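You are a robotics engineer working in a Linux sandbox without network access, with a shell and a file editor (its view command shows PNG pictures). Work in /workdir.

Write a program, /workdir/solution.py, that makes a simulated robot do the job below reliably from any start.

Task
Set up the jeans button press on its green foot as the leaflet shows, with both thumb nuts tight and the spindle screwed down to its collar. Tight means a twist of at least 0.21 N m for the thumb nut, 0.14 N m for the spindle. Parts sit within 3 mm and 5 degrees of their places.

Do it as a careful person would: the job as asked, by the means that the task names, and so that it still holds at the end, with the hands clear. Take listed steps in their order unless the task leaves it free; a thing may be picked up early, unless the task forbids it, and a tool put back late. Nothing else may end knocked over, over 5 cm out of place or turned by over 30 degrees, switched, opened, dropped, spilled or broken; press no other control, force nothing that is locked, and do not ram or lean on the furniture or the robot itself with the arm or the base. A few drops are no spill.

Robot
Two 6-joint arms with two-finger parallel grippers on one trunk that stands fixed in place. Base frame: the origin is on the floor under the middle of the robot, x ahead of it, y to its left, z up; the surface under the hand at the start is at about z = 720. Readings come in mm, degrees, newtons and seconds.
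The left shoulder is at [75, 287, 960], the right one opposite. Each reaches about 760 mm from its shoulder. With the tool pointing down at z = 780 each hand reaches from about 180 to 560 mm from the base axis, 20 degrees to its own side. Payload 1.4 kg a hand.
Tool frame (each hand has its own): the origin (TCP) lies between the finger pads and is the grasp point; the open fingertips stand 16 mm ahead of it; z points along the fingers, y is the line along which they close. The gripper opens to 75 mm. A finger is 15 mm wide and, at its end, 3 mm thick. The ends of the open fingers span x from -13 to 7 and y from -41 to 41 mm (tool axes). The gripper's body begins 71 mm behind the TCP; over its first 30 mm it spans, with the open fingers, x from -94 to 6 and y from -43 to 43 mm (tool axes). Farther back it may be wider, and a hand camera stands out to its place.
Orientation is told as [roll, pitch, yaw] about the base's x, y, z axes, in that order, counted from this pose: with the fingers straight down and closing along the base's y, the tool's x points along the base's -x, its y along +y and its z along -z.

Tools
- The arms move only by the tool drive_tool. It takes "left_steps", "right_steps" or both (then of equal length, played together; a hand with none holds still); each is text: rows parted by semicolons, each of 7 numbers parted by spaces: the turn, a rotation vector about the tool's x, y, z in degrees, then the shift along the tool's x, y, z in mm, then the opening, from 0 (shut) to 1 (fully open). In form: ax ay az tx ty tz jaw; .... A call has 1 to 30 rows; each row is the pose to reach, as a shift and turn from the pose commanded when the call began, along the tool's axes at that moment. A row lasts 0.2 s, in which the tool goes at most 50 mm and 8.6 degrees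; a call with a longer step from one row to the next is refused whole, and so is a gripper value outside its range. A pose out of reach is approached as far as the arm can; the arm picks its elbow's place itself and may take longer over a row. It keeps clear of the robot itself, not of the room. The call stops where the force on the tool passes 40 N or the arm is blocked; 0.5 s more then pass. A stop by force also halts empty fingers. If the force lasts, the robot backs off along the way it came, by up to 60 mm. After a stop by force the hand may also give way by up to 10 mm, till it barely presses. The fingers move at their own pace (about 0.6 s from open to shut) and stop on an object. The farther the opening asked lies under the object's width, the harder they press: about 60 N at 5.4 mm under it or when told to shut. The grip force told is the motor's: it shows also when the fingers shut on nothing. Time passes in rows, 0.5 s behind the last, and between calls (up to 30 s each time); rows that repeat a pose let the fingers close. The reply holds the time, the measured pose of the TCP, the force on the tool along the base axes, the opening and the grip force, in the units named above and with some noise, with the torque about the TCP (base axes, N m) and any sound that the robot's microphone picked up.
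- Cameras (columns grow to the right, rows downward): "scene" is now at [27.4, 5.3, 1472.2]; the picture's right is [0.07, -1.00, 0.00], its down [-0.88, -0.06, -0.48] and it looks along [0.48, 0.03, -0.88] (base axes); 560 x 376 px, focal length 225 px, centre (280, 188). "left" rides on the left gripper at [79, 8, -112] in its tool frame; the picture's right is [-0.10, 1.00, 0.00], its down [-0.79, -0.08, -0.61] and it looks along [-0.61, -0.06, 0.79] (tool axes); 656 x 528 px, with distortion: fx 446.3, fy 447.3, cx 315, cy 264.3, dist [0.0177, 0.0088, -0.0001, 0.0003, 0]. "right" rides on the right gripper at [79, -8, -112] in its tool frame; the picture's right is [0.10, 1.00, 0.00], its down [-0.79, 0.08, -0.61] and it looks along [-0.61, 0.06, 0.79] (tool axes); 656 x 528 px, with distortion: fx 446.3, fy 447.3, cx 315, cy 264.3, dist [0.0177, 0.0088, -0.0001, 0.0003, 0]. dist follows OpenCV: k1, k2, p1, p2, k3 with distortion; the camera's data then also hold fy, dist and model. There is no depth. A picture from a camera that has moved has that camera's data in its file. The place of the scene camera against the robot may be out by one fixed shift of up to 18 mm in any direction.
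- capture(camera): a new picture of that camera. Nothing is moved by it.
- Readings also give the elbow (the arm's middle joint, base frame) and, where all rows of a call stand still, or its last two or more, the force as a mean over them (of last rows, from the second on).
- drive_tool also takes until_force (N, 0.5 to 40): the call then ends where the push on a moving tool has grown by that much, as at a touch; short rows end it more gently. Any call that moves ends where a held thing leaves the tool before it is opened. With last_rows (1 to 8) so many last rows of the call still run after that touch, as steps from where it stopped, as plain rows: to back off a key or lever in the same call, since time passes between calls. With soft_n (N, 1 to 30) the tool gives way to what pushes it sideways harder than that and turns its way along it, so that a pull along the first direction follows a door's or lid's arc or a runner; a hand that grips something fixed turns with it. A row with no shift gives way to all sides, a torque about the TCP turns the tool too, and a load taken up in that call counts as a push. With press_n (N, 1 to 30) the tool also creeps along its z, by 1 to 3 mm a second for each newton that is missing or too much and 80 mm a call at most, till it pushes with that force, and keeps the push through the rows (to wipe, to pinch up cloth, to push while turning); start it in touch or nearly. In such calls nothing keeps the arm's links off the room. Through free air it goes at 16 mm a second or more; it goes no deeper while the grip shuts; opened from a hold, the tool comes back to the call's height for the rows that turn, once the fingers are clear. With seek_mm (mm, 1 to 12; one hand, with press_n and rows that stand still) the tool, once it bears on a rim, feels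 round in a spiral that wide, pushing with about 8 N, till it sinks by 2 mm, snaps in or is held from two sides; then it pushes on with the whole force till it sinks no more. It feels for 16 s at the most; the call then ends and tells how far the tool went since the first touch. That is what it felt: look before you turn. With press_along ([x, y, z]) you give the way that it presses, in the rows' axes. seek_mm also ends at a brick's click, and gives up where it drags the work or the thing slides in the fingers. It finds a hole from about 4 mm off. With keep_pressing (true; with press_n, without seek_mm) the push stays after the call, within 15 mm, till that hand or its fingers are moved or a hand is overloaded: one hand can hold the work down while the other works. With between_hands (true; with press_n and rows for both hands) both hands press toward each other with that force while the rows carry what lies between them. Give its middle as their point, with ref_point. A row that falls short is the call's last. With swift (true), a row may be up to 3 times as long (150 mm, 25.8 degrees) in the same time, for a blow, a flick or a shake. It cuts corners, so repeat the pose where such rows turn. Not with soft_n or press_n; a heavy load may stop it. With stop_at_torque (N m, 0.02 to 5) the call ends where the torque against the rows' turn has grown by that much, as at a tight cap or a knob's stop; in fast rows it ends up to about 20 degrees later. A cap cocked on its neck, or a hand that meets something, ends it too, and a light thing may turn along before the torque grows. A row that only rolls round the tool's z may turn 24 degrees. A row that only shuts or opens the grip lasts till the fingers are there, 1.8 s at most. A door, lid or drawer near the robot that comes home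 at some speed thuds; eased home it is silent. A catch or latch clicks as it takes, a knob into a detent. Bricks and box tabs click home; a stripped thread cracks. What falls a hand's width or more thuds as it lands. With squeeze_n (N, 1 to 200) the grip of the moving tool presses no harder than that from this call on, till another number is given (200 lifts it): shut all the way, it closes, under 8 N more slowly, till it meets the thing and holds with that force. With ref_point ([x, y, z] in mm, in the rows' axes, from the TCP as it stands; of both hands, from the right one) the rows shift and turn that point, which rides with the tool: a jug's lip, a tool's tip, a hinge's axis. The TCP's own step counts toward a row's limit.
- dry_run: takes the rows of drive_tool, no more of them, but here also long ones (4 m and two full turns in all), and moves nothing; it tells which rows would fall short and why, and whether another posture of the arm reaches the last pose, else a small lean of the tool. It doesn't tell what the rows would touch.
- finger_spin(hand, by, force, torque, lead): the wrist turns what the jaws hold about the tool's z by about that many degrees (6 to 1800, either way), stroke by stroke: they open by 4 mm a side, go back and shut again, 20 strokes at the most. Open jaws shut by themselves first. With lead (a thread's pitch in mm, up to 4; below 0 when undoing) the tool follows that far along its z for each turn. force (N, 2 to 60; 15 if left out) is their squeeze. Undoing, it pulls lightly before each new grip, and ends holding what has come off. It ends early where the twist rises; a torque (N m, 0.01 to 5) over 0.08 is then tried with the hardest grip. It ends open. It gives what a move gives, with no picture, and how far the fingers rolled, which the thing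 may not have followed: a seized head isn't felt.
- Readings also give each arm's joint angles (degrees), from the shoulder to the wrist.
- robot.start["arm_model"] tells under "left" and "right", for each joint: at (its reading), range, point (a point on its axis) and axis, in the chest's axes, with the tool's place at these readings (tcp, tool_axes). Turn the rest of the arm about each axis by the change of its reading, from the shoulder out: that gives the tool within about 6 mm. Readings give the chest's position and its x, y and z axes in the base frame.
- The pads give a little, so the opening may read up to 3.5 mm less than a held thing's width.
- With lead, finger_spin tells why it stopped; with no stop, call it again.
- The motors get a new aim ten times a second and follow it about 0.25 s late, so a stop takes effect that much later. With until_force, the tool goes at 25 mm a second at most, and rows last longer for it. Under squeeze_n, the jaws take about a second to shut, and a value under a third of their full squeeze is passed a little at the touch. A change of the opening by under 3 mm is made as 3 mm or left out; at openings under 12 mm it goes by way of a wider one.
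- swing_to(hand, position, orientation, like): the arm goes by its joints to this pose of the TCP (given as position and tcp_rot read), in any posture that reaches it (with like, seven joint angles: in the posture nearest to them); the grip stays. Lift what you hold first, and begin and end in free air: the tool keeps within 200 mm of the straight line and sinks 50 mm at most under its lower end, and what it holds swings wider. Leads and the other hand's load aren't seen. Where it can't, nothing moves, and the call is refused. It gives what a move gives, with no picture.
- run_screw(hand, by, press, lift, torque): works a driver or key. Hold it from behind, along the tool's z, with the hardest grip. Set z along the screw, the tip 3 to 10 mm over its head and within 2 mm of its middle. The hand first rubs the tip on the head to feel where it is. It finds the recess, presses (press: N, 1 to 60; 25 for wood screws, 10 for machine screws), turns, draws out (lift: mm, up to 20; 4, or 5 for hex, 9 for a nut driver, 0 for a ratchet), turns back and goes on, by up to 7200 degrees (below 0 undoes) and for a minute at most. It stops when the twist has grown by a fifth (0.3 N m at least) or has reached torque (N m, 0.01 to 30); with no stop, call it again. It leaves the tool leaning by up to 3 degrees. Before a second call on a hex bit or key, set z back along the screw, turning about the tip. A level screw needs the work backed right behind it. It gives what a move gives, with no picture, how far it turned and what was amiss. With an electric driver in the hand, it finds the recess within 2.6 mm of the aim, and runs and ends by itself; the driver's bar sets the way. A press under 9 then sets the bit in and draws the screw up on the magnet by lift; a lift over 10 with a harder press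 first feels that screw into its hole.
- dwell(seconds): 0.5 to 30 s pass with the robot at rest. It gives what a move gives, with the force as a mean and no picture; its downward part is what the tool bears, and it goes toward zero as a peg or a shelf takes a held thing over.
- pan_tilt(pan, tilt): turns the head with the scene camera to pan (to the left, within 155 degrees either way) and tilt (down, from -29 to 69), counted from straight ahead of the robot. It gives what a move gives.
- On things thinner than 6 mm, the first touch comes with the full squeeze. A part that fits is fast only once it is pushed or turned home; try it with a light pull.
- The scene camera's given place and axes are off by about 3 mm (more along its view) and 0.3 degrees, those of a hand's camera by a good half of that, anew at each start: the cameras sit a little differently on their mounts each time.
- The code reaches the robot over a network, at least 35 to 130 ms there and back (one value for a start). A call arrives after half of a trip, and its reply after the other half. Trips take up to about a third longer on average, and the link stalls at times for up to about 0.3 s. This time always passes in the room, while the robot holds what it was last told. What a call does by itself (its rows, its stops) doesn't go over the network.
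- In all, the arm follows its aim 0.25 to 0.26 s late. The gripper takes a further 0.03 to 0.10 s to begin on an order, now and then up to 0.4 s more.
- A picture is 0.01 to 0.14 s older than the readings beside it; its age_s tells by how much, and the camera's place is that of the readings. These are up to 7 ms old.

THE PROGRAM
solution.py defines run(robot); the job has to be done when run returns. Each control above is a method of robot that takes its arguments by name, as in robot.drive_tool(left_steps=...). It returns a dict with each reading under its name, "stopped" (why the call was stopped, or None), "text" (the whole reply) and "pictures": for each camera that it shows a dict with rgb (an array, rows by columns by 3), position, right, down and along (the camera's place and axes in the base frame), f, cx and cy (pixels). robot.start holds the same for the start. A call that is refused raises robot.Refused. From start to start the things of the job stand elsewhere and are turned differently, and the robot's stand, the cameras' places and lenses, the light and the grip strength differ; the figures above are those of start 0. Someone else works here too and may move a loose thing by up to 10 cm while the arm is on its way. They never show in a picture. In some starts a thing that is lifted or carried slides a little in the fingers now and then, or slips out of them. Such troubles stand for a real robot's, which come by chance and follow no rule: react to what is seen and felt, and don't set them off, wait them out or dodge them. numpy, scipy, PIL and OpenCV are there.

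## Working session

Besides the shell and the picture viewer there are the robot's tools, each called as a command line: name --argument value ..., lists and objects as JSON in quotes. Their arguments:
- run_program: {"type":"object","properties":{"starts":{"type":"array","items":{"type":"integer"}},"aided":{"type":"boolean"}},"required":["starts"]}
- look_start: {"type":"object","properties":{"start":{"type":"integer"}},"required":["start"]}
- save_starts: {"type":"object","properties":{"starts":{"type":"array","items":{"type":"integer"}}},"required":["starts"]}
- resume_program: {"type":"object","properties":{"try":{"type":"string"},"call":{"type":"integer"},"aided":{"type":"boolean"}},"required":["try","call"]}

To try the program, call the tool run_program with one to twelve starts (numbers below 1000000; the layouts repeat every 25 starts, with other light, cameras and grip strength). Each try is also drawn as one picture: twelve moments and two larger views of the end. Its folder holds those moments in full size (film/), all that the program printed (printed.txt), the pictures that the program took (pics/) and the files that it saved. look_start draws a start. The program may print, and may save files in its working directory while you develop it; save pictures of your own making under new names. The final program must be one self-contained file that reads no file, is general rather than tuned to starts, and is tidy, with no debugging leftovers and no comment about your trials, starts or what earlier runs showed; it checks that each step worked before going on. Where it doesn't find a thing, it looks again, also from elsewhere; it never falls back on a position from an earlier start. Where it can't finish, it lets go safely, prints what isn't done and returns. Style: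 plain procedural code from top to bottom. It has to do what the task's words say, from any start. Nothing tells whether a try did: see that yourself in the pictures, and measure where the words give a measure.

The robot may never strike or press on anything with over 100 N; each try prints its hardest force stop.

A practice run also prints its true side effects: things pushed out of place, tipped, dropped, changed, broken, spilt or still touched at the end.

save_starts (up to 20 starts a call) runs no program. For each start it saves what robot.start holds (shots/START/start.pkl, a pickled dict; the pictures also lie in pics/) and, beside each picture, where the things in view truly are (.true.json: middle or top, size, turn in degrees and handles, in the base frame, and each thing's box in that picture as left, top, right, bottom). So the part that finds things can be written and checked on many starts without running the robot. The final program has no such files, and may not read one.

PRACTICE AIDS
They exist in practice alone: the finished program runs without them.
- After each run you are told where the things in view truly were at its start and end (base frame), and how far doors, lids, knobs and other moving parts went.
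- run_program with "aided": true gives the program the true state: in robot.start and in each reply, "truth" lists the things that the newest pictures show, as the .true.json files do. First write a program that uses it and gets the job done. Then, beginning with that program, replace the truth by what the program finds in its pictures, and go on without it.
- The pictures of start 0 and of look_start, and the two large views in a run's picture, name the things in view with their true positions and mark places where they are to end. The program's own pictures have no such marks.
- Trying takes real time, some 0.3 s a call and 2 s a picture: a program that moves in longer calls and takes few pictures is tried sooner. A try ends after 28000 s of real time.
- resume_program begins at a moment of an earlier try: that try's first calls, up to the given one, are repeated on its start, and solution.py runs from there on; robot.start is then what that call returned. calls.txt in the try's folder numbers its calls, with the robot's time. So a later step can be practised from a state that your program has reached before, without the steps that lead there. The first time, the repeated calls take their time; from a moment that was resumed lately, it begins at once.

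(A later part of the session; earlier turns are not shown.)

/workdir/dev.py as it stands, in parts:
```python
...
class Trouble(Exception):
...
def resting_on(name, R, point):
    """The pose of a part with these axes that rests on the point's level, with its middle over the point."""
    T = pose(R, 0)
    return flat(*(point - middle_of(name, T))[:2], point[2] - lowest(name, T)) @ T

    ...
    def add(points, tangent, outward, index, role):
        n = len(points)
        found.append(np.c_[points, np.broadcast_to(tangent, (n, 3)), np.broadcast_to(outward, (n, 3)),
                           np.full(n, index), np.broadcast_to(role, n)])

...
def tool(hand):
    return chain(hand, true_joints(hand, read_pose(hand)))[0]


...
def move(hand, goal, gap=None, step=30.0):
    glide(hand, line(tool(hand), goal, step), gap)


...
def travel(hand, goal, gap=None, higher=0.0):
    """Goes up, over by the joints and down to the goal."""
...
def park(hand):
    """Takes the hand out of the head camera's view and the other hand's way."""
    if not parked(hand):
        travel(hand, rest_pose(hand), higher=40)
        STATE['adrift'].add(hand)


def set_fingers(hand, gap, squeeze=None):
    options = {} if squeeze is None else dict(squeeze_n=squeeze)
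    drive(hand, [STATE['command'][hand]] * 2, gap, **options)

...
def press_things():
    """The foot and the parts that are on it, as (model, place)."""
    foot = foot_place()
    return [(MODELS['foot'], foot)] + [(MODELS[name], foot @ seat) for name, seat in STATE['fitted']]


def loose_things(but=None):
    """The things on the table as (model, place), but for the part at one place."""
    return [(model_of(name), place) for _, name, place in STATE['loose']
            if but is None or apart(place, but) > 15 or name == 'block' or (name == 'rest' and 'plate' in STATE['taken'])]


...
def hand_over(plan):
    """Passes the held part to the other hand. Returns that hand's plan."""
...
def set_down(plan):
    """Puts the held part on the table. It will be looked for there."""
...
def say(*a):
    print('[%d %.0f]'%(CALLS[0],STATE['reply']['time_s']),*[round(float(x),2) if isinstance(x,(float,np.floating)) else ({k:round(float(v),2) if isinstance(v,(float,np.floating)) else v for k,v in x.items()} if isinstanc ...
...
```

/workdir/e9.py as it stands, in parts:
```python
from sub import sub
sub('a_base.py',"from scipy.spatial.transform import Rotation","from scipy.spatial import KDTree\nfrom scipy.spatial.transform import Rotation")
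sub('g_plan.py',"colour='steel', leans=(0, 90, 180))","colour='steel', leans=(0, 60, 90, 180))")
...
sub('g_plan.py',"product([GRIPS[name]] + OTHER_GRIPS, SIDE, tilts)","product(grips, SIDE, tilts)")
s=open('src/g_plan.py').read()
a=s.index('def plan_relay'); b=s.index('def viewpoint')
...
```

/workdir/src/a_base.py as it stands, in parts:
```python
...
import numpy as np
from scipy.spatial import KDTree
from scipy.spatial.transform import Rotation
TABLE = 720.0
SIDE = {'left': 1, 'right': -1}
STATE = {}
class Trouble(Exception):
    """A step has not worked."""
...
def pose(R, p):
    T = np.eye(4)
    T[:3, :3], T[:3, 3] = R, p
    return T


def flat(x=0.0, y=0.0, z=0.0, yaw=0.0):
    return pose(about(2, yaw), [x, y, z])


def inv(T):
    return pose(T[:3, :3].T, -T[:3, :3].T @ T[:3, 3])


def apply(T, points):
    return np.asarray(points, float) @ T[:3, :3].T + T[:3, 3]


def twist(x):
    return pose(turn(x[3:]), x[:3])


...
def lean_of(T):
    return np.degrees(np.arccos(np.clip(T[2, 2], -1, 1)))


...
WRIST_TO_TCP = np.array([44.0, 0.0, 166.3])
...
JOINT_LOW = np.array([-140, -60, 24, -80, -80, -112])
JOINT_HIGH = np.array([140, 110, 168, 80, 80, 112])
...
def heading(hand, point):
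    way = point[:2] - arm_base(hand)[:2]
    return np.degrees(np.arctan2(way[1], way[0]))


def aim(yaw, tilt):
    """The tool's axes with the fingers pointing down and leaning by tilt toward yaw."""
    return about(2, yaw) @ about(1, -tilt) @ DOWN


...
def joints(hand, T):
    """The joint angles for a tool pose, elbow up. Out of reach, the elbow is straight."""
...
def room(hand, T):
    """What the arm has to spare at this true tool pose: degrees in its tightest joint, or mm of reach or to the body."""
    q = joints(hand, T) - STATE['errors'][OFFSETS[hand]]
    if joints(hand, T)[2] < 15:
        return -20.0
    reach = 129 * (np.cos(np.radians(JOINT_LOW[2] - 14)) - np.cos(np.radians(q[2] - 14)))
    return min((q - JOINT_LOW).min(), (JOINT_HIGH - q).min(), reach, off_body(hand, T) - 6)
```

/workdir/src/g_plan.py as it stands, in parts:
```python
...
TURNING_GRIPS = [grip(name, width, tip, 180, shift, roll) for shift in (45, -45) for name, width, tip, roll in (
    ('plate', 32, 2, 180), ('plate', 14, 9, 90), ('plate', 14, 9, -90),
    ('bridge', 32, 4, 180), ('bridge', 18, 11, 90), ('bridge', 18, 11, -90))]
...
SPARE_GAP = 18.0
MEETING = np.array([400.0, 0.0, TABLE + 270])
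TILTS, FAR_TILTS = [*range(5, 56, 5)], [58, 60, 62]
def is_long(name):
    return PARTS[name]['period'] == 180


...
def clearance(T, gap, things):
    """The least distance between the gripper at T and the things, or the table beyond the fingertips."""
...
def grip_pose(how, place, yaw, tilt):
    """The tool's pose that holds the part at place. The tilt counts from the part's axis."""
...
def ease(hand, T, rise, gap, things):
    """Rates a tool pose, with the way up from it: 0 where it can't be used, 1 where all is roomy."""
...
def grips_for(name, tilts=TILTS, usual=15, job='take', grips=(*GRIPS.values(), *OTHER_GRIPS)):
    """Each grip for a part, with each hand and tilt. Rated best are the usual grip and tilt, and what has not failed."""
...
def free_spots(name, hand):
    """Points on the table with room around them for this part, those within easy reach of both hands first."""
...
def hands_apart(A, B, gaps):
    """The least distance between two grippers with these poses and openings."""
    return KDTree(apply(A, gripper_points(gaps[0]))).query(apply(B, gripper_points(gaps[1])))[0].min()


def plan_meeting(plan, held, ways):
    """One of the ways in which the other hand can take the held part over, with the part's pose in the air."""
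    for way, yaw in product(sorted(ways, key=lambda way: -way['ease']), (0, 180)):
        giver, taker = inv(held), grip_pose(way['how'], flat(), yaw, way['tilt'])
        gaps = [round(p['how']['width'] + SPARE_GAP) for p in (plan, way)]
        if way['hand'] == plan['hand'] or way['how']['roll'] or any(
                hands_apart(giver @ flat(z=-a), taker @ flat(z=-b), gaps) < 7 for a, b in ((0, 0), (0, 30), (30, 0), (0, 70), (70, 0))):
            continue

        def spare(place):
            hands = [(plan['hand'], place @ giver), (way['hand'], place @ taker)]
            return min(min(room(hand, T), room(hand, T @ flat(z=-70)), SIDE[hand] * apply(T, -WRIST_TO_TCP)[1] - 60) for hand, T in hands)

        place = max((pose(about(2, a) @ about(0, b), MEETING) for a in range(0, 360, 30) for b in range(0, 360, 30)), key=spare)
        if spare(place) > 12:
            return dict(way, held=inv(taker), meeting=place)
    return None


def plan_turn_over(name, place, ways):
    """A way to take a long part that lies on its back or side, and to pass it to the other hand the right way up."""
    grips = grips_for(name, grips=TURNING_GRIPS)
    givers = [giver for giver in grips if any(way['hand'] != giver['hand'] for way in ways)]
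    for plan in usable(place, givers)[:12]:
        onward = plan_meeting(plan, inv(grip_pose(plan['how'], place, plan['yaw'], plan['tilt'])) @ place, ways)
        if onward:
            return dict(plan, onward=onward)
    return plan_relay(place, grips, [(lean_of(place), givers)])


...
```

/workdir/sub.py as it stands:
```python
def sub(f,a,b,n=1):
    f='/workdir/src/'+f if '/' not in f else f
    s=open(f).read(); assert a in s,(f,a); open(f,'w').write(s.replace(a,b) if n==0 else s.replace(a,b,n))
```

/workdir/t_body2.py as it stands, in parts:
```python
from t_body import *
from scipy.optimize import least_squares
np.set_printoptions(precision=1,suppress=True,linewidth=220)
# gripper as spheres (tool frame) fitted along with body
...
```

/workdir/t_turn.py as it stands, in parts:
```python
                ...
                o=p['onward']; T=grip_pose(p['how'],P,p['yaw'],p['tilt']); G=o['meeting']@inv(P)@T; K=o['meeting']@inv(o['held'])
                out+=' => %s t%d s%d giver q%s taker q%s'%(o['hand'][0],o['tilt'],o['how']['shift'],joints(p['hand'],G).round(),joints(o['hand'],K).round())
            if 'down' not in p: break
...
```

```bash
cd /workdir; python3 - <<'E'
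from sub import sub
s=open('src/g_plan.py').read()
a=s.index('def plan_meeting'); b=s.index('def plan_turn_over')
s=s[:a]+'''def meeting_place(hands):
    """The part's pose in the air with which both hands, given with their poses on the part, hold it most easily."""
    middle, half = (JOINT_HIGH + JOINT_LOW) / 2, (JOINT_HIGH - JOINT_LOW) / 2

    def cramp(x, start):
        angles = [joints(hand, start @ twist(x) @ T @ flat(z=-35)) for hand, T in hands]
        return np.r_[np.ravel((np.array(angles) - middle) / half) ** 3, x[:3] / 400]

    starts = [pose(R, MEETING) for R in Rotation.create_group('I').as_matrix()]
    start = min(starts, key=lambda start: np.linalg.norm(cramp(np.zeros(6), start)))
    return start @ twist(least_squares(cramp, np.zeros(6), args=(start,), ftol=0.01).x)


def plan_meeting(plan, held, ways):
    """One of the ways in which the other hand can take the held part over, with the part's pose in the air."""
    takers = [way for way in ways if way['hand'] != plan['hand'] and not way['how']['roll']]
    for way, yaw in product(sorted(takers, key=lambda way: -way['ease']), (0, 180)):
        giver, taker = inv(held), grip_pose(way['how'], flat(), yaw, way['tilt'])
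        gaps = [round(p['how']['width'] + SPARE_GAP) for p in (plan, way)]
        if all(hands_apart(giver @ flat(z=-a), taker @ flat(z=-b), gaps) > 9 for a, b in ((0, 0), (0, 30), (30, 0), (0, 70), (70, 0))):
            hands = [(plan['hand'], giver), (way['hand'], taker)]
            place = meeting_place(hands)
            if all(room(hand, place @ T @ flat(z=-back)) > 10 and SIDE[hand] * apply(place @ T, -WRIST_TO_TCP)[1] > 60
                   for (hand, T), back in product(hands, (0, 70))):
                return dict(way, held=inv(taker), meeting=place)
    return None


'''+s[b:]
s=s.replace("MEETING = np.array([400.0, 0.0, TABLE + 270])","MEETING = np.array([420.0, 0.0, TABLE + 300])")
open('src/g_plan.py','w').write(s)
sub('a_base.py',"from scipy.spatial import KDTree","from scipy.optimize import least_squares\nfrom scipy.spatial import KDTree")
sub('/workdir/t_turn.py',"""giver q%s taker q%s'%(o['hand'][0],o['tilt'],o['how']['shift'],""","""at %s giver q%s taker q%s'%(o['hand'][0],o['tilt'],o['how']['shift'],o['meeting'][:3,3].round(),""")
E
python3 build.py; (python3 t_turn.py 1 046_start2 046_start9 > v/t1.txt 2>&1 &); timeout 400 python3 t_turn.py 2 046_start14 046_start8; sleep 10; cat v/t1.txt
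```

```text
2167 lines
start14 plate 180 [311.  90.] yaw -98 | l t15 s45 r180 e0.32 0s => r t15 s0 at [ 340.   -3. 1198.] giver q[-27. -14. 130. -38. -52.  69.] taker q[ 22. -11. 124. -37.  52. -71.]
start14 plate 90 [ 344. -264.] yaw 99 | l t30 s45 r90 e0.28 0s => r t25 s0 at [ 360. -105.  886.] giver q[-45.  19. 136. -37. -23. -88.] taker q[ 18.  21. 102.  48.  37.  25.]
start14 plate 180 [427. 135.] yaw 152 | l t15 s45 r180 e0.35 0s => r t15 s0 at [ 340.   -3. 1198.] giver q[-27. -14. 130. -38. -52.  69.] taker q[ 22. -11. 124. -37.  52. -71.]
start14 plate 90 [495. 329.] yaw -114 NONE 0s
start14 plate 60 [454. 279.] yaw -81 NONE 0s
start14 bridge 180 [388. 301.] yaw 170 NONE 0s
start14 bridge 90 [349. 275.] yaw -115 | l t15 s45 r90 e0.31 0s => r t30 s0 at [300.   1. 975.] giver q[-66. -15. 136.   9.  30. -79.] taker q[ 31.   8. 106.  37.  51.  19.]
start14 bridge 180 [456.  86.] yaw -50 | l t15 s45 r180 e0.34 0s => r t15 s0 at [ 340.   -1. 1199.] giver q[-27. -14. 130. -38. -52.  69.] taker q[ 22. -11. 124. -37.  52. -71.]
start14 bridge 90 [429. 280.] yaw -139 | l t30 s45 r90 e0.28 0s => r t25 s0 at [ 360. -105.  884.] giver q[-45.  19. 135. -37. -24. -88.] taker q[ 18.  21. 102.  48.  37.  25.]
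start8 plate 180 [562.  24.] yaw -111 | r t30 s45 r180 e0.29 0s => l t15 s0 at [ 383.    7. 1203.] giver q[ 25.  -9. 127. -41.  46. -76.] taker q[-20.  -6. 122. -39. -46.  77.]
start8 plate 90 [ 318. -287.] yaw -60 | r t15 s45 r-90 e0.30 0s => l t25 s0 at [293.  -8. 971.] giver q[ 70. -15. 137.  11. -37.  79.] taker q[-33.   8. 108.  35. -51. -21.]
start8 plate 180 [381. 303.] yaw -78 | l t15 s-45 r180 e0.30 0s => r t25 s0 at [ 335.    5. 1190.] giver q[-21.  -5. 119. -38. -48.  74.] taker q[ 24. -11. 127. -40.  49. -73.]
start8 plate 90 [ 284. -107.] yaw 4 | l t10 s-45 r-90 e0.31 6s => r t25 s0 at [ 427.    3. 1020.] giver q[-25.   9.  99.  15. -21.  42.] taker q[ 29.   4. 111.   5.  21. -30.]
start8 plate 60 [ 561. -228.] yaw 21 | r t15 s45 r-90 e0.34 0s => l t25 s0 at [293.  -8. 971.] giver q[ 70. -15. 137.  11. -37.  79.] taker q[-33.   8. 108.  35. -51. -21.]
start8 bridge 180 [614. -10.] yaw 115 NONE 0s
start8 bridge 90 [297. -47.] yaw 132 | r t15 s-45 r90 e0.29 4s => l t15 s0 at [ 425.   -2. 1019.] giver q[ 27.   9. 100.  12.  20. -37.] taker q[-28.   4. 108.  12. -22.  32.]
start8 bridge 180 [ 458. -296.] yaw 53 | r t15 s-45 r180 e0.32 0s => l t15 s0 at [ 307.  -10. 1188.] giver q[ 23.  -9. 119. -37.  53. -67.] taker q[-25. -14. 128. -38. -53.  65.]
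start8 bridge 90 [351. -14.] yaw 109 | l t15 s45 r90 e0.34 0s => r t30 s0 at [300.   1. 975.] giver q[-66. -15. 136.   9.  30. -79.] taker q[ 31.   8. 106.  37.  51.  19.]
start2 plate 180 [289. 190.] yaw -166 | l t15 s-45 r180 e0.33 0s => r t25 s0 at [ 335.    5. 1190.] giver q[-21.  -5. 119. -38. -48.  74.] taker q[ 24. -11. 127. -40.  49. -73.]
start2 plate 90 [607. 171.] yaw -165 | l t25 s45 r90 e0.29 0s => r t30 s0 at [289.  -6. 979.] giver q[-69. -18. 138.  10.  28. -79.] taker q[ 31.   5. 110.  36.  53.  24.]
start2 plate 180 [301. 117.] yaw -53 | l t15 s-45 r180 e0.34 0s => r t25 s0 at [ 335.    5. 1190.] giver q[-21.  -5. 119. -38. -48.  74.] taker q[ 24. -11. 127. -40.  49. -73.]
start2 plate 90 [330. 233.] yaw -114 | r t25 s45 r90 e0.33 0s => l t15 s0 at [ 433.    5. 1018.] giver q[ 32.  -0. 113.  14.  18. -39.] taker q[-26.   7. 105.  16. -22.  45.]
start2 plate 60 [573. 270.] yaw 170 | l t15 s45 r90 e0.35 0s => r t25 s0 at [293.   8. 971.] giver q[-70. -15. 137.  11.  37. -79.] taker q[ 33.   8. 108.  35.  51.  21.]
start2 bridge 180 [ 373. -295.] yaw -128 | r t15 s-45 r180 e0.32 0s => l t15 s0 at [ 307.  -10. 1188.] giver q[ 23.  -9. 119. -37.  53. -67.] taker q[-25. -14. 128. -38. -53.  65.]
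start2 bridge 90 [525. 243.] yaw 101 | l t15 s45 r90 e0.31 0s => r t25 s0 at [291.   8. 970.] giver q[-70. -15. 137.  11.  37. -80.] taker q[ 33.   7. 108.  35.  51.  21.]
start2 bridge 180 [ 608. -202.] yaw 174 | r t15 s45 r180 e0.34 0s => l t15 s0 at [ 340.    1. 1199.] giver q[ 27. -14. 130. -38.  52. -69.] taker q[-22. -11. 124. -37. -52.  71.]
start2 bridge 90 [288. 138.] yaw -29 | l t20 s-45 r-90 e0.34 0s => r t25 s0 at [ 427.    3. 1020.] giver q[-26.   9. 100.  12. -18.  42.] taker q[ 29.   3. 111.   8.  18. -37.]
start9 plate 180 [363. 200.] yaw 76 | r t20 s45 r180 e0.33 0s => l t35 s0 at [ 406.    8. 1201.] giver q[ 27.  -6. 125. -41.  39. -78.] taker q[-20.  -4. 121. -41. -41.  80.]
start9 plate 90 [ 563. -259.] yaw -63 | r t15 s45 r-90 e0.31 0s => l t35 s0 at [325.  24. 966.] giver q[ 56. -11. 135.   2. -11.  81.] taker q[-26.  11. 105.  38. -49. -13.]
start9 plate 180 [ 282. -129.] yaw 152 | l t15 s-45 r180 e0.33 0s => r t40 s0 at [ 403.  -27. 1117.] giver q[-36.  -6. 130. -46. -41. -43.] taker q[ 14.  10.  94.  34.  57. -81.]
start9 plate 90 [316. 112.] yaw 137 | l t5 s45 r90 e0.33 3s => r t40 s0 at [342. -12. 980.] giver q[-57.  -9. 133.   2.  21. -78.] taker q[ 27.  12. 101.  37.  48.  10.]
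start9 plate 60 [396.  53.] yaw 71 | r t15 s45 r-90 e0.34 0s => l t35 s0 at [325.  24. 966.] giver q[ 56. -11. 135.   2. -11.  81.] taker q[-26.  11. 105.  38. -49. -13.]
start9 bridge 180 [ 619. -142.] yaw 92 NONE 0s
start9 bridge 90 [ 305. -132.] yaw -85 | l t20 s-45 r-90 e0.33 1s => r t40 s0 at [ 432.    6. 1021.] giver q[-24.  12.  98.  16. -21.  48.] taker q[ 32.   2. 115.   1.  10. -40.]
start9 bridge 180 [479. 246.] yaw -98 | l t15 s-45 r180 e0.30 0s => r t40 s0 at [ 382.   13. 1186.] giver q[-19.  -1. 117. -41. -42.  80.] taker q[ 23.  -4. 122. -42.  43. -79.]
start9 bridge 90 [404.  -9.] yaw 132 | l t15 s45 r90 e0.35 0s => r t40 s0 at [339. -29. 964.] giver q[-48.  -8. 133.   1.  -4. -81.] taker q[ 24.  12. 103.  39.  47.   5.]
```

```bash
cd /workdir; python3 - <<'E'
from sub import sub
sub('g_plan.py',"x[:3] / 400]","x[:3] / 250]")
sub('g_plan.py',"TABLE + 300])","TABLE + 320])")
sub('g_plan.py',"""            if all(room(hand, place @ T @ flat(z=-back)) > 10 and SIDE[hand] * apply(place @ T, -WRIST_TO_TCP)[1] > 60
                   for (hand, T), back in product(hands, (0, 70))):""","""            poses = [(hand, place @ T @ flat(z=-back)) for (hand, T), back in product(hands, (0, 70))]
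            if all(room(hand, T) > 10 and SIDE[hand] * apply(T, -WRIST_TO_TCP)[1] > 60 and T[2, 3] > TABLE + 240 for hand, T in poses):""")
E
cat > x17.py <<'E'

_bring, _screw_down = bring, screw_down
SPOILED = set()
def lay(plan, lean, rng):
    name = plan['name']
    ways = [w for w in grips_for(name, (15, 25), grips=TURNING_GRIPS) if abs(w['how']['roll']) == lean and w['hand'] != plan['hand']]
    for way, yaw in product(ways, (0, 180)):
        giver, taker = inv(plan['held']), grip_pose(way['how'], flat(), yaw, way['tilt'])
        if all(hands_apart(giver @ flat(z=-a), taker @ flat(z=-b), [50, 50]) > 9 for a, b in ((0, 0), (0, 30), (30, 0), (0, 70), (70, 0))):
            hands = [(plan['hand'], giver), (way['hand'], taker)]
            place = meeting_place(hands)
            poses = [(hand, place @ T @ flat(z=-back)) for (hand, T), back in product(hands, (0, 70))]
            if all(room(hand, T) > 10 and SIDE[hand] * apply(T, -WRIST_TO_TCP)[1] > 60 and T[2, 3] > TABLE + 240 for hand, T in poses):
                break
    else:
        say('NO LAY'); return
    plan['onward'] = dict(way, held=inv(taker), meeting=place)
    new = hand_over(plan)
    hand = new['hand']; things = press_things() + loose_things()
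    spots = free_spots(name, hand)
    for _ in range(200):
        spot = spots[rng.integers(len(spots))]
        R = aim(rng.uniform(-90, 90), way['tilt'])
        down = resting_on(name, R @ new['held'][:3, :3], spot) @ inv(new['held'])
        if ease(hand, down, 40, 50, things) > 0.4: break
    new['down'] = down
    set_down(new); park(hand)
    STATE['plan'] = plan; STATE['load'][plan['hand']] = 0
    STATE['lost'] = True; STATE['plan'] = None
    raise Trouble('laid at %d' % lean)
def spoil(plan, rng):
    name, hand = plan['name'], plan['hand']
    if is_long(name) and rng.random() < 0.75:
        return lay(plan, int(rng.choice([90, 180])), rng)
    spots = free_spots(name, hand)
    for _ in range(200):
        spot = spots[rng.integers(len(spots))] + [rng.uniform(-30, 60), rng.uniform(-40, 40), 0]
        T = pose(aim(heading(hand, spot) + rng.uniform(-30, 30), plan['tilt'] + rng.uniform(60, 100)), spot + [0, 0, rng.uniform(150, 175) + 40 * is_long(name)])
        if room(hand, T) > 5 and clearance(T, 75, press_things() + loose_things()) > 10: break
    else:
        say('NO SPOIL'); return
    travel(hand, T, higher=80)
    say('SPOIL', name, spot, lean_of(T @ plan['held']))
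    STATE['load'][hand] = 0
    set_fingers(hand, 75)
    move(hand, flat(z=60) @ tool(hand))
    STATE['lost'], STATE['last'], STATE['plan'] = True, [spot], None
    raise Trouble('dropped')
def bring(plan, rise):
    k = len(STATE['fitted'])
    if k not in SPOILED and k in DROPS:
        SPOILED.add(k); spoil(plan, np.random.default_rng(int(abs(STATE['errors'][0]) * 1e5) + k))
    _bring(plan, rise)
def screw_down(name, seat, rise):
    if name == 'nut' and len(STATE['fitted']) == 99: _screw_down(name, seat, rise)
DROPS = (0, 1, 3, 4, 5, 7)
E
python3 build.py x17.py
```

```text
2223 lines
```

run_program --starts '[0,4,18,20,21,22]' --aided true

```text
start 0: the program ran to its end; ended at 1245 s after 772 calls; force stops 0; side effects: press spindle was dropped, not set down; press die was dropped, not set down; press nut0 was dropped, not set down; picture: runs/047_start0/film.png
truly, at the start (base frame, mm): cup die middle [437.0, -98.0, 756.0], turned -97.0 degrees; punch plate middle [431.0, 342.0, 743.0], turned -79.0 degrees; bridge middle [257.0, 10.0, 733.0], turned 108.0 degrees; spring sleeve middle [541.0, 149.0, 738.0], turned 28.0 degrees; spring sleeve middle [396.0, 216.0, 738.0], turned -64.0 degrees; thumb nut middle [375.0, -266.0, 728.0], turned -21.0 degrees; thumb nut middle [299.0, -253.0, 728.0], turned 111.0 degrees; spindle middle [426.0, -183.0, 765.0], turned -97.0 degrees; die block middle [431.0, -143.0, 738.0], turned -97.0 degrees; scrap tray middle [417.0, -425.0, 737.0], turned -90.0 degrees; plate rest middle [431.0, 342.0, 731.0], turned -79.0 degrees
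truly, at the end (base frame, mm): punch plate middle [417.0, 50.0, 779.0], turned 90.0 degrees; bridge middle [417.0, 49.0, 825.0], turned 90.0 degrees; thumb nut middle [417.0, -2.0, 845.0], turned -55.0 degrees; thumb nut middle [417.0, 102.0, 845.0], turned 83.0 degrees; spindle middle [417.0, 49.0, 845.0], turned 49.0 degrees; plate rest middle [430.0, 341.0, 731.0], turned -79.0 degrees; scrap tray middle [417.0, -425.0, 737.0], turned -90.0 degrees; clamp nut middle [407.0, -650.0, 869.0], turned -90.0 degrees; grader lid middle [407.0, -650.0, 844.0], turned -90.0 degrees; red sieve middle [407.0, -650.0, 822.0], turned -90.0 degrees; die block middle [430.0, -143.0, 738.0], turned -97.0 degrees; cracked sieve middle [407.0, -650.0, 801.0], turned -90.0 degrees
The die: dropped.
The plate: laid at 180.
The bridge: laid at 90.
The nut: dropped.
The spindle: dropped.
The press is set up.

start 4: the program ran to its end; ended at 1398 s after 658 calls; force stops 0; side effects: press die on the floor; picture: runs/047_start4/film.png
truly, at the start (base frame, mm): cup die middle [447.0, -45.0, 756.0], turned -81.0 degrees; punch plate middle [529.0, 301.0, 743.0], turned -112.0 degrees; bridge middle [345.0, 65.0, 733.0], turned 79.0 degrees; spring sleeve middle [603.0, 116.0, 738.0], turned 54.0 degrees; spring sleeve middle [416.0, 252.0, 738.0], turned 68.0 degrees; thumb nut middle [614.0, -49.0, 728.0], turned 97.0 degrees; thumb nut middle [347.0, -177.0, 728.0], turned 14.0 degrees; spindle middle [460.0, -129.0, 765.0], turned -81.0 degrees; clamp nut middle [457.0, -550.0, 869.0], turned -90.0 degrees; grader lid middle [457.0, -550.0, 844.0], turned -90.0 degrees; red sieve middle [457.0, -550.0, 822.0], turned -90.0 degrees; cracked sieve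 middle [457.0, -550.0, 801.0], turned -90.0 degrees; blue sieve middle [457.0, -550.0, 780.0], turned -90.0 degrees; green sieve middle [457.0, -550.0, 759.0], turned -90.0 degrees; grader base middle [457.0, -550.0, 795.0], turned -90.0 degrees; scrap tray middle [467.0, -325.0, 737.0], turned -90.0 degrees
truly, at the end (base frame, mm): punch plate middle [529.0, 301.0, 743.0], turned -112.0 degrees; bridge middle [345.0, 65.0, 733.0], turned 79.0 degrees; spring sleeve middle [603.0, 116.0, 738.0], turned 54.0 degrees; spring sleeve middle [416.0, 252.0, 738.0], turned 68.0 degrees; thumb nut middle [614.0, -49.0, 728.0], turned 97.0 degrees; thumb nut middle [347.0, -177.0, 728.0], turned 14.0 degrees; spindle middle [459.0, -126.0, 765.0], turned -81.0 degrees; clamp nut middle [457.0, -550.0, 869.0], turned -90.0 degrees; grader lid middle [457.0, -550.0, 844.0], turned -90.0 degrees; red sieve middle [457.0, -550.0, 822.0], turned -90.0 degrees; cracked sieve middle [457.0, -550.0, 801.0], turned -90.0 degrees; scrap tray middle [467.0, -325.0, 737.0], turned -90.0 degrees; blue sieve middle [457.0, -550.0, 780.0], turned -90.0 degrees; plate rest middle [529.0, 301.0, 731.0], turned -112.0 degrees; green sieve middle [457.0, -550.0, 759.0], turned -90.0 degrees; grader base middle [457.0, -550.0, 795.0], turned -90.0 degrees
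The die: dropped.
The die: it is nowhere to be seen.
The die: it is nowhere to be seen.
The die: it is nowhere to be seen.
Stopped, as the die does not get to its place. Not done: die, sleeve, sleeve, plate, bridge, nut, nut, spindle.

start 18: the program ran to its end; ended at 827 s after 573 calls; force stops 0; side effects: none; picture: runs/047_start18/film.png
truly, at the start (base frame, mm): cup die middle [597.0, -94.0, 756.0], turned -111.0 degrees; punch plate middle [622.0, 262.0, 743.0], turned -77.0 degrees; bridge middle [484.0, 335.0, 733.0], turned 87.0 degrees; spring sleeve middle [360.0, 363.0, 738.0], turned -34.0 degrees; spring sleeve middle [429.0, 40.0, 738.0], turned -114.0 degrees; thumb nut middle [372.0, 173.0, 728.0], turned 82.0 degrees; thumb nut middle [345.0, 91.0, 728.0], turned -102.0 degrees; spindle middle [567.0, -174.0, 765.0], turned -111.0 degrees; die block middle [581.0, -136.0, 738.0], turned -111.0 degrees; plate rest middle [622.0, 262.0, 731.0], turned -77.0 degrees
truly, at the end (base frame, mm): cup die middle [517.0, 100.0, 742.0], turned -72.0 degrees; punch plate middle [517.0, 100.0, 779.0], turned -90.0 degrees; bridge middle [517.0, 100.0, 825.0], turned 90.0 degrees; spring sleeve middle [517.0, 153.0, 760.0], turned -61.0 degrees; spring sleeve middle [517.0, 48.0, 760.0], turned -104.0 degrees; thumb nut middle [517.0, 152.0, 845.0], turned -15.0 degrees; thumb nut middle [517.0, 48.0, 845.0], turned -165.0 degrees; spindle middle [517.0, 100.0, 845.0], turned -80.0 degrees; clamp nut middle [507.0, -600.0, 869.0], turned -90.0 degrees; grader lid middle [507.0, -600.0, 844.0], turned -90.0 degrees; scrap tray middle [517.0, -375.0, 737.0], turned -90.0 degrees; red sieve middle [507.0, -600.0, 822.0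], turned -90.0 degrees; cracked sieve middle [507.0, -600.0, 801.0], turned -90.0 degrees
The sleeve: it is not where it was seen.
The plate: laid at 90.
The bridge: laid at 90.
The press is set up.

start 20: the program ran to its end; ended at 836 s after 587 calls; force stops 0; side effects: none; picture: runs/047_start20/film.png
truly, at the start (base frame, mm): cup die middle [651.0, -124.0, 756.0], turned -68.0 degrees; punch plate middle [668.0, 276.0, 743.0], turned -55.0 degrees; bridge middle [429.0, 257.0, 733.0], turned -163.0 degrees; spring sleeve middle [428.0, 118.0, 738.0], turned -118.0 degrees; spring sleeve middle [361.0, 329.0, 738.0], turned 70.0 degrees; thumb nut middle [450.0, -50.0, 728.0], turned -122.0 degrees; thumb nut middle [518.0, -103.0, 728.0], turned -105.0 degrees; spindle middle [684.0, -203.0, 765.0], turned -68.0 degrees; clamp nut middle [507.0, -650.0, 869.0], turned -90.0 degrees; grader lid middle [507.0, -650.0, 844.0], turned -90.0 degrees; scrap tray middle [517.0, -425.0, 737.0], turned -90.0 degrees; red sieve middle [507.0, -650.0, 822.0], turned -90.0 degrees; cracked sieve middle [507.0, -650.0, 801.0], turned -90.0 degrees; blue sieve middle [507.0, -650.0, 780.0], turned -90.0 degrees; green sieve middle [507.0, -650.0, 759.0], turned -90.0 degrees; grader base middle [507.0, -650.0, 795.0], turned -90.0 degrees
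truly, at the end (base frame, mm): cup die middle [517.0, 49.0, 742.0], turned -79.0 degrees; punch plate middle [517.0, 50.0, 779.0], turned -90.0 degrees; bridge middle [517.0, 50.0, 825.0], turned 89.0 degrees; spring sleeve middle [518.0, -2.0, 760.0], turned -142.0 degrees; spring sleeve middle [517.0, 102.0, 760.0], turned 41.0 degrees; thumb nut middle [517.0, 102.0, 845.0], turned -171.0 degrees; thumb nut middle [517.0, -2.0, 845.0], turned -159.0 degrees; spindle middle [517.0, 50.0, 845.0], turned -20.0 degrees; scrap tray middle [517.0, -425.0, 737.0], turned -90.0 degrees; clamp nut middle [507.0, -650.0, 869.0], turned -90.0 degrees
The bridge: the left hand was stopped: stopped in row 15 (left hand): the held thing left the tool.
The bridge: the left hand was stopped: stopped in row 3 (left hand): the held thing left the tool.
The bridge: it is not in the fingers.
The bridge: the fingers did not get round it.
The press is set up.

start 21: the program ran to its end; ended at 629 s after 309 calls; force stops 0; side effects: none; picture: runs/047_start21/film.png
truly, at the start (base frame, mm): cup die middle [501.0, -78.0, 756.0], turned -76.0 degrees; punch plate middle [413.0, 347.0, 743.0], turned -58.0 degrees; bridge middle [547.0, 197.0, 733.0], turned 162.0 degrees; spring sleeve middle [516.0, 57.0, 738.0], turned -145.0 degrees; spring sleeve middle [429.0, -73.0, 738.0], turned 118.0 degrees; thumb nut middle [322.0, -116.0, 728.0], turned 0.0 degrees; thumb nut middle [606.0, 3.0, 728.0], turned 35.0 degrees; spindle middle [522.0, -160.0, 765.0], turned -76.0 degrees; plate rest middle [413.0, 347.0, 731.0], turned -58.0 degrees; die block middle [512.0, -121.0, 738.0], turned -76.0 degrees; scrap tray middle [417.0, -375.0, 737.0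], turned -90.0 degrees
truly, at the end (base frame, mm): cup die middle [212.0, -90.0, 733.0], turned -18.0 degrees; punch plate middle [413.0, 347.0, 743.0], turned -58.0 degrees; bridge middle [547.0, 197.0, 733.0], turned 162.0 degrees; spring sleeve middle [516.0, 57.0, 738.0], turned -145.0 degrees; spring sleeve middle [429.0, -73.0, 738.0], turned 118.0 degrees; thumb nut middle [322.0, -116.0, 728.0], turned 0.0 degrees; thumb nut middle [606.0, 3.0, 728.0], turned 35.0 degrees; spindle middle [521.0, -160.0, 765.0], turned -75.0 degrees; clamp nut middle [407.0, -600.0, 869.0], turned -90.0 degrees; grader lid middle [407.0, -600.0, 844.0], turned -90.0 degrees; plate rest middle [413.0, 347.0, 731.0], turned -58.0 degrees; scrap tray middle [417.0, -375.0, 737.0], turned -90.0 degrees; red sieve middle [407.0, -600.0, 822.0], turned -90.0 degrees; cracked sieve middle [407.0, -600.0, 801.0], turned -90.0 degrees; blue sieve middle [407.0, -600.0, 780.0], turned -90.0 degrees; green sieve middle [407.0, -600.0, 759.0], turned -90.0 degrees
The die: dropped.
The die: it is not where it was seen.
The die: it is not where it was seen.
The die: it is not where it was seen.
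The die: it is not where it was seen.
The die: it is not where it was seen.
The die: it is not where it was seen.
The die: it is not where it was seen.
The die: it is not where it was seen.
The die: it is not where it was seen.
The die: it is not where it was seen.
The die: it is not where it was seen.
Stopped, as the die does not get to its place. Not done: die, sleeve, sleeve, plate, bridge, nut, nut, spindle.

start 22: the program ran to its end; ended at 1326 s after 681 calls; force stops 0; side effects: press die on the floor; picture: runs/047_start22/film.png
truly, at the start (base frame, mm): cup die middle [453.0, -130.0, 756.0], turned -128.0 degrees; punch plate middle [407.0, 225.0, 743.0], turned -120.0 degrees; bridge middle [551.0, 30.0, 733.0], turned 66.0 degrees; spring sleeve middle [539.0, 205.0, 738.0], turned -119.0 degrees; spring sleeve middle [327.0, 16.0, 738.0], turned 18.0 degrees; thumb nut middle [447.0, -281.0, 728.0], turned -8.0 degrees; thumb nut middle [268.0, 43.0, 728.0], turned 69.0 degrees; spindle middle [401.0, -197.0, 765.0], turned -128.0 degrees; die block middle [426.0, -165.0, 738.0], turned -128.0 degrees; plate rest middle [407.0, 225.0, 731.0], turned -120.0 degrees; scrap tray middle [417.0, -425.0, 737.0], turned -90.0 degrees
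truly, at the end (base frame, mm): punch plate middle [407.0, 225.0, 743.0], turned -120.0 degrees; bridge middle [551.0, 30.0, 733.0], turned 66.0 degrees; spring sleeve middle [539.0, 205.0, 738.0], turned -119.0 degrees; spring sleeve middle [327.0, 16.0, 738.0], turned 18.0 degrees; thumb nut middle [447.0, -281.0, 728.0], turned -8.0 degrees; thumb nut middle [268.0, 43.0, 728.0], turned 69.0 degrees; spindle middle [401.0, -197.0, 765.0], turned -128.0 degrees; scrap tray middle [417.0, -425.0, 737.0], turned -90.0 degrees; clamp nut middle [407.0, -650.0, 869.0], turned -90.0 degrees; plate rest middle [407.0, 225.0, 731.0], turned -120.0 degrees; die block middle [426.0, -165.0, 738.0], turned -128.0 degrees; grader lid middle [407.0, -650.0, 844.0], turned -90.0 degrees; red sieve middle [407.0, -650.0, 822.0], turned -90.0 degrees; cracked sieve middle [407.0, -650.0, 801.0], turned -90.0 degrees
The die: dropped.
The die: no hand can take it to its place.
The die: it is nowhere to be seen.
The die: it is nowhere to be seen.
The die: it is nowhere to be seen.
Stopped, as the die does not get to its place. Not done: die, sleeve, sleeve, plate, bridge, nut, nut, spindle.
```

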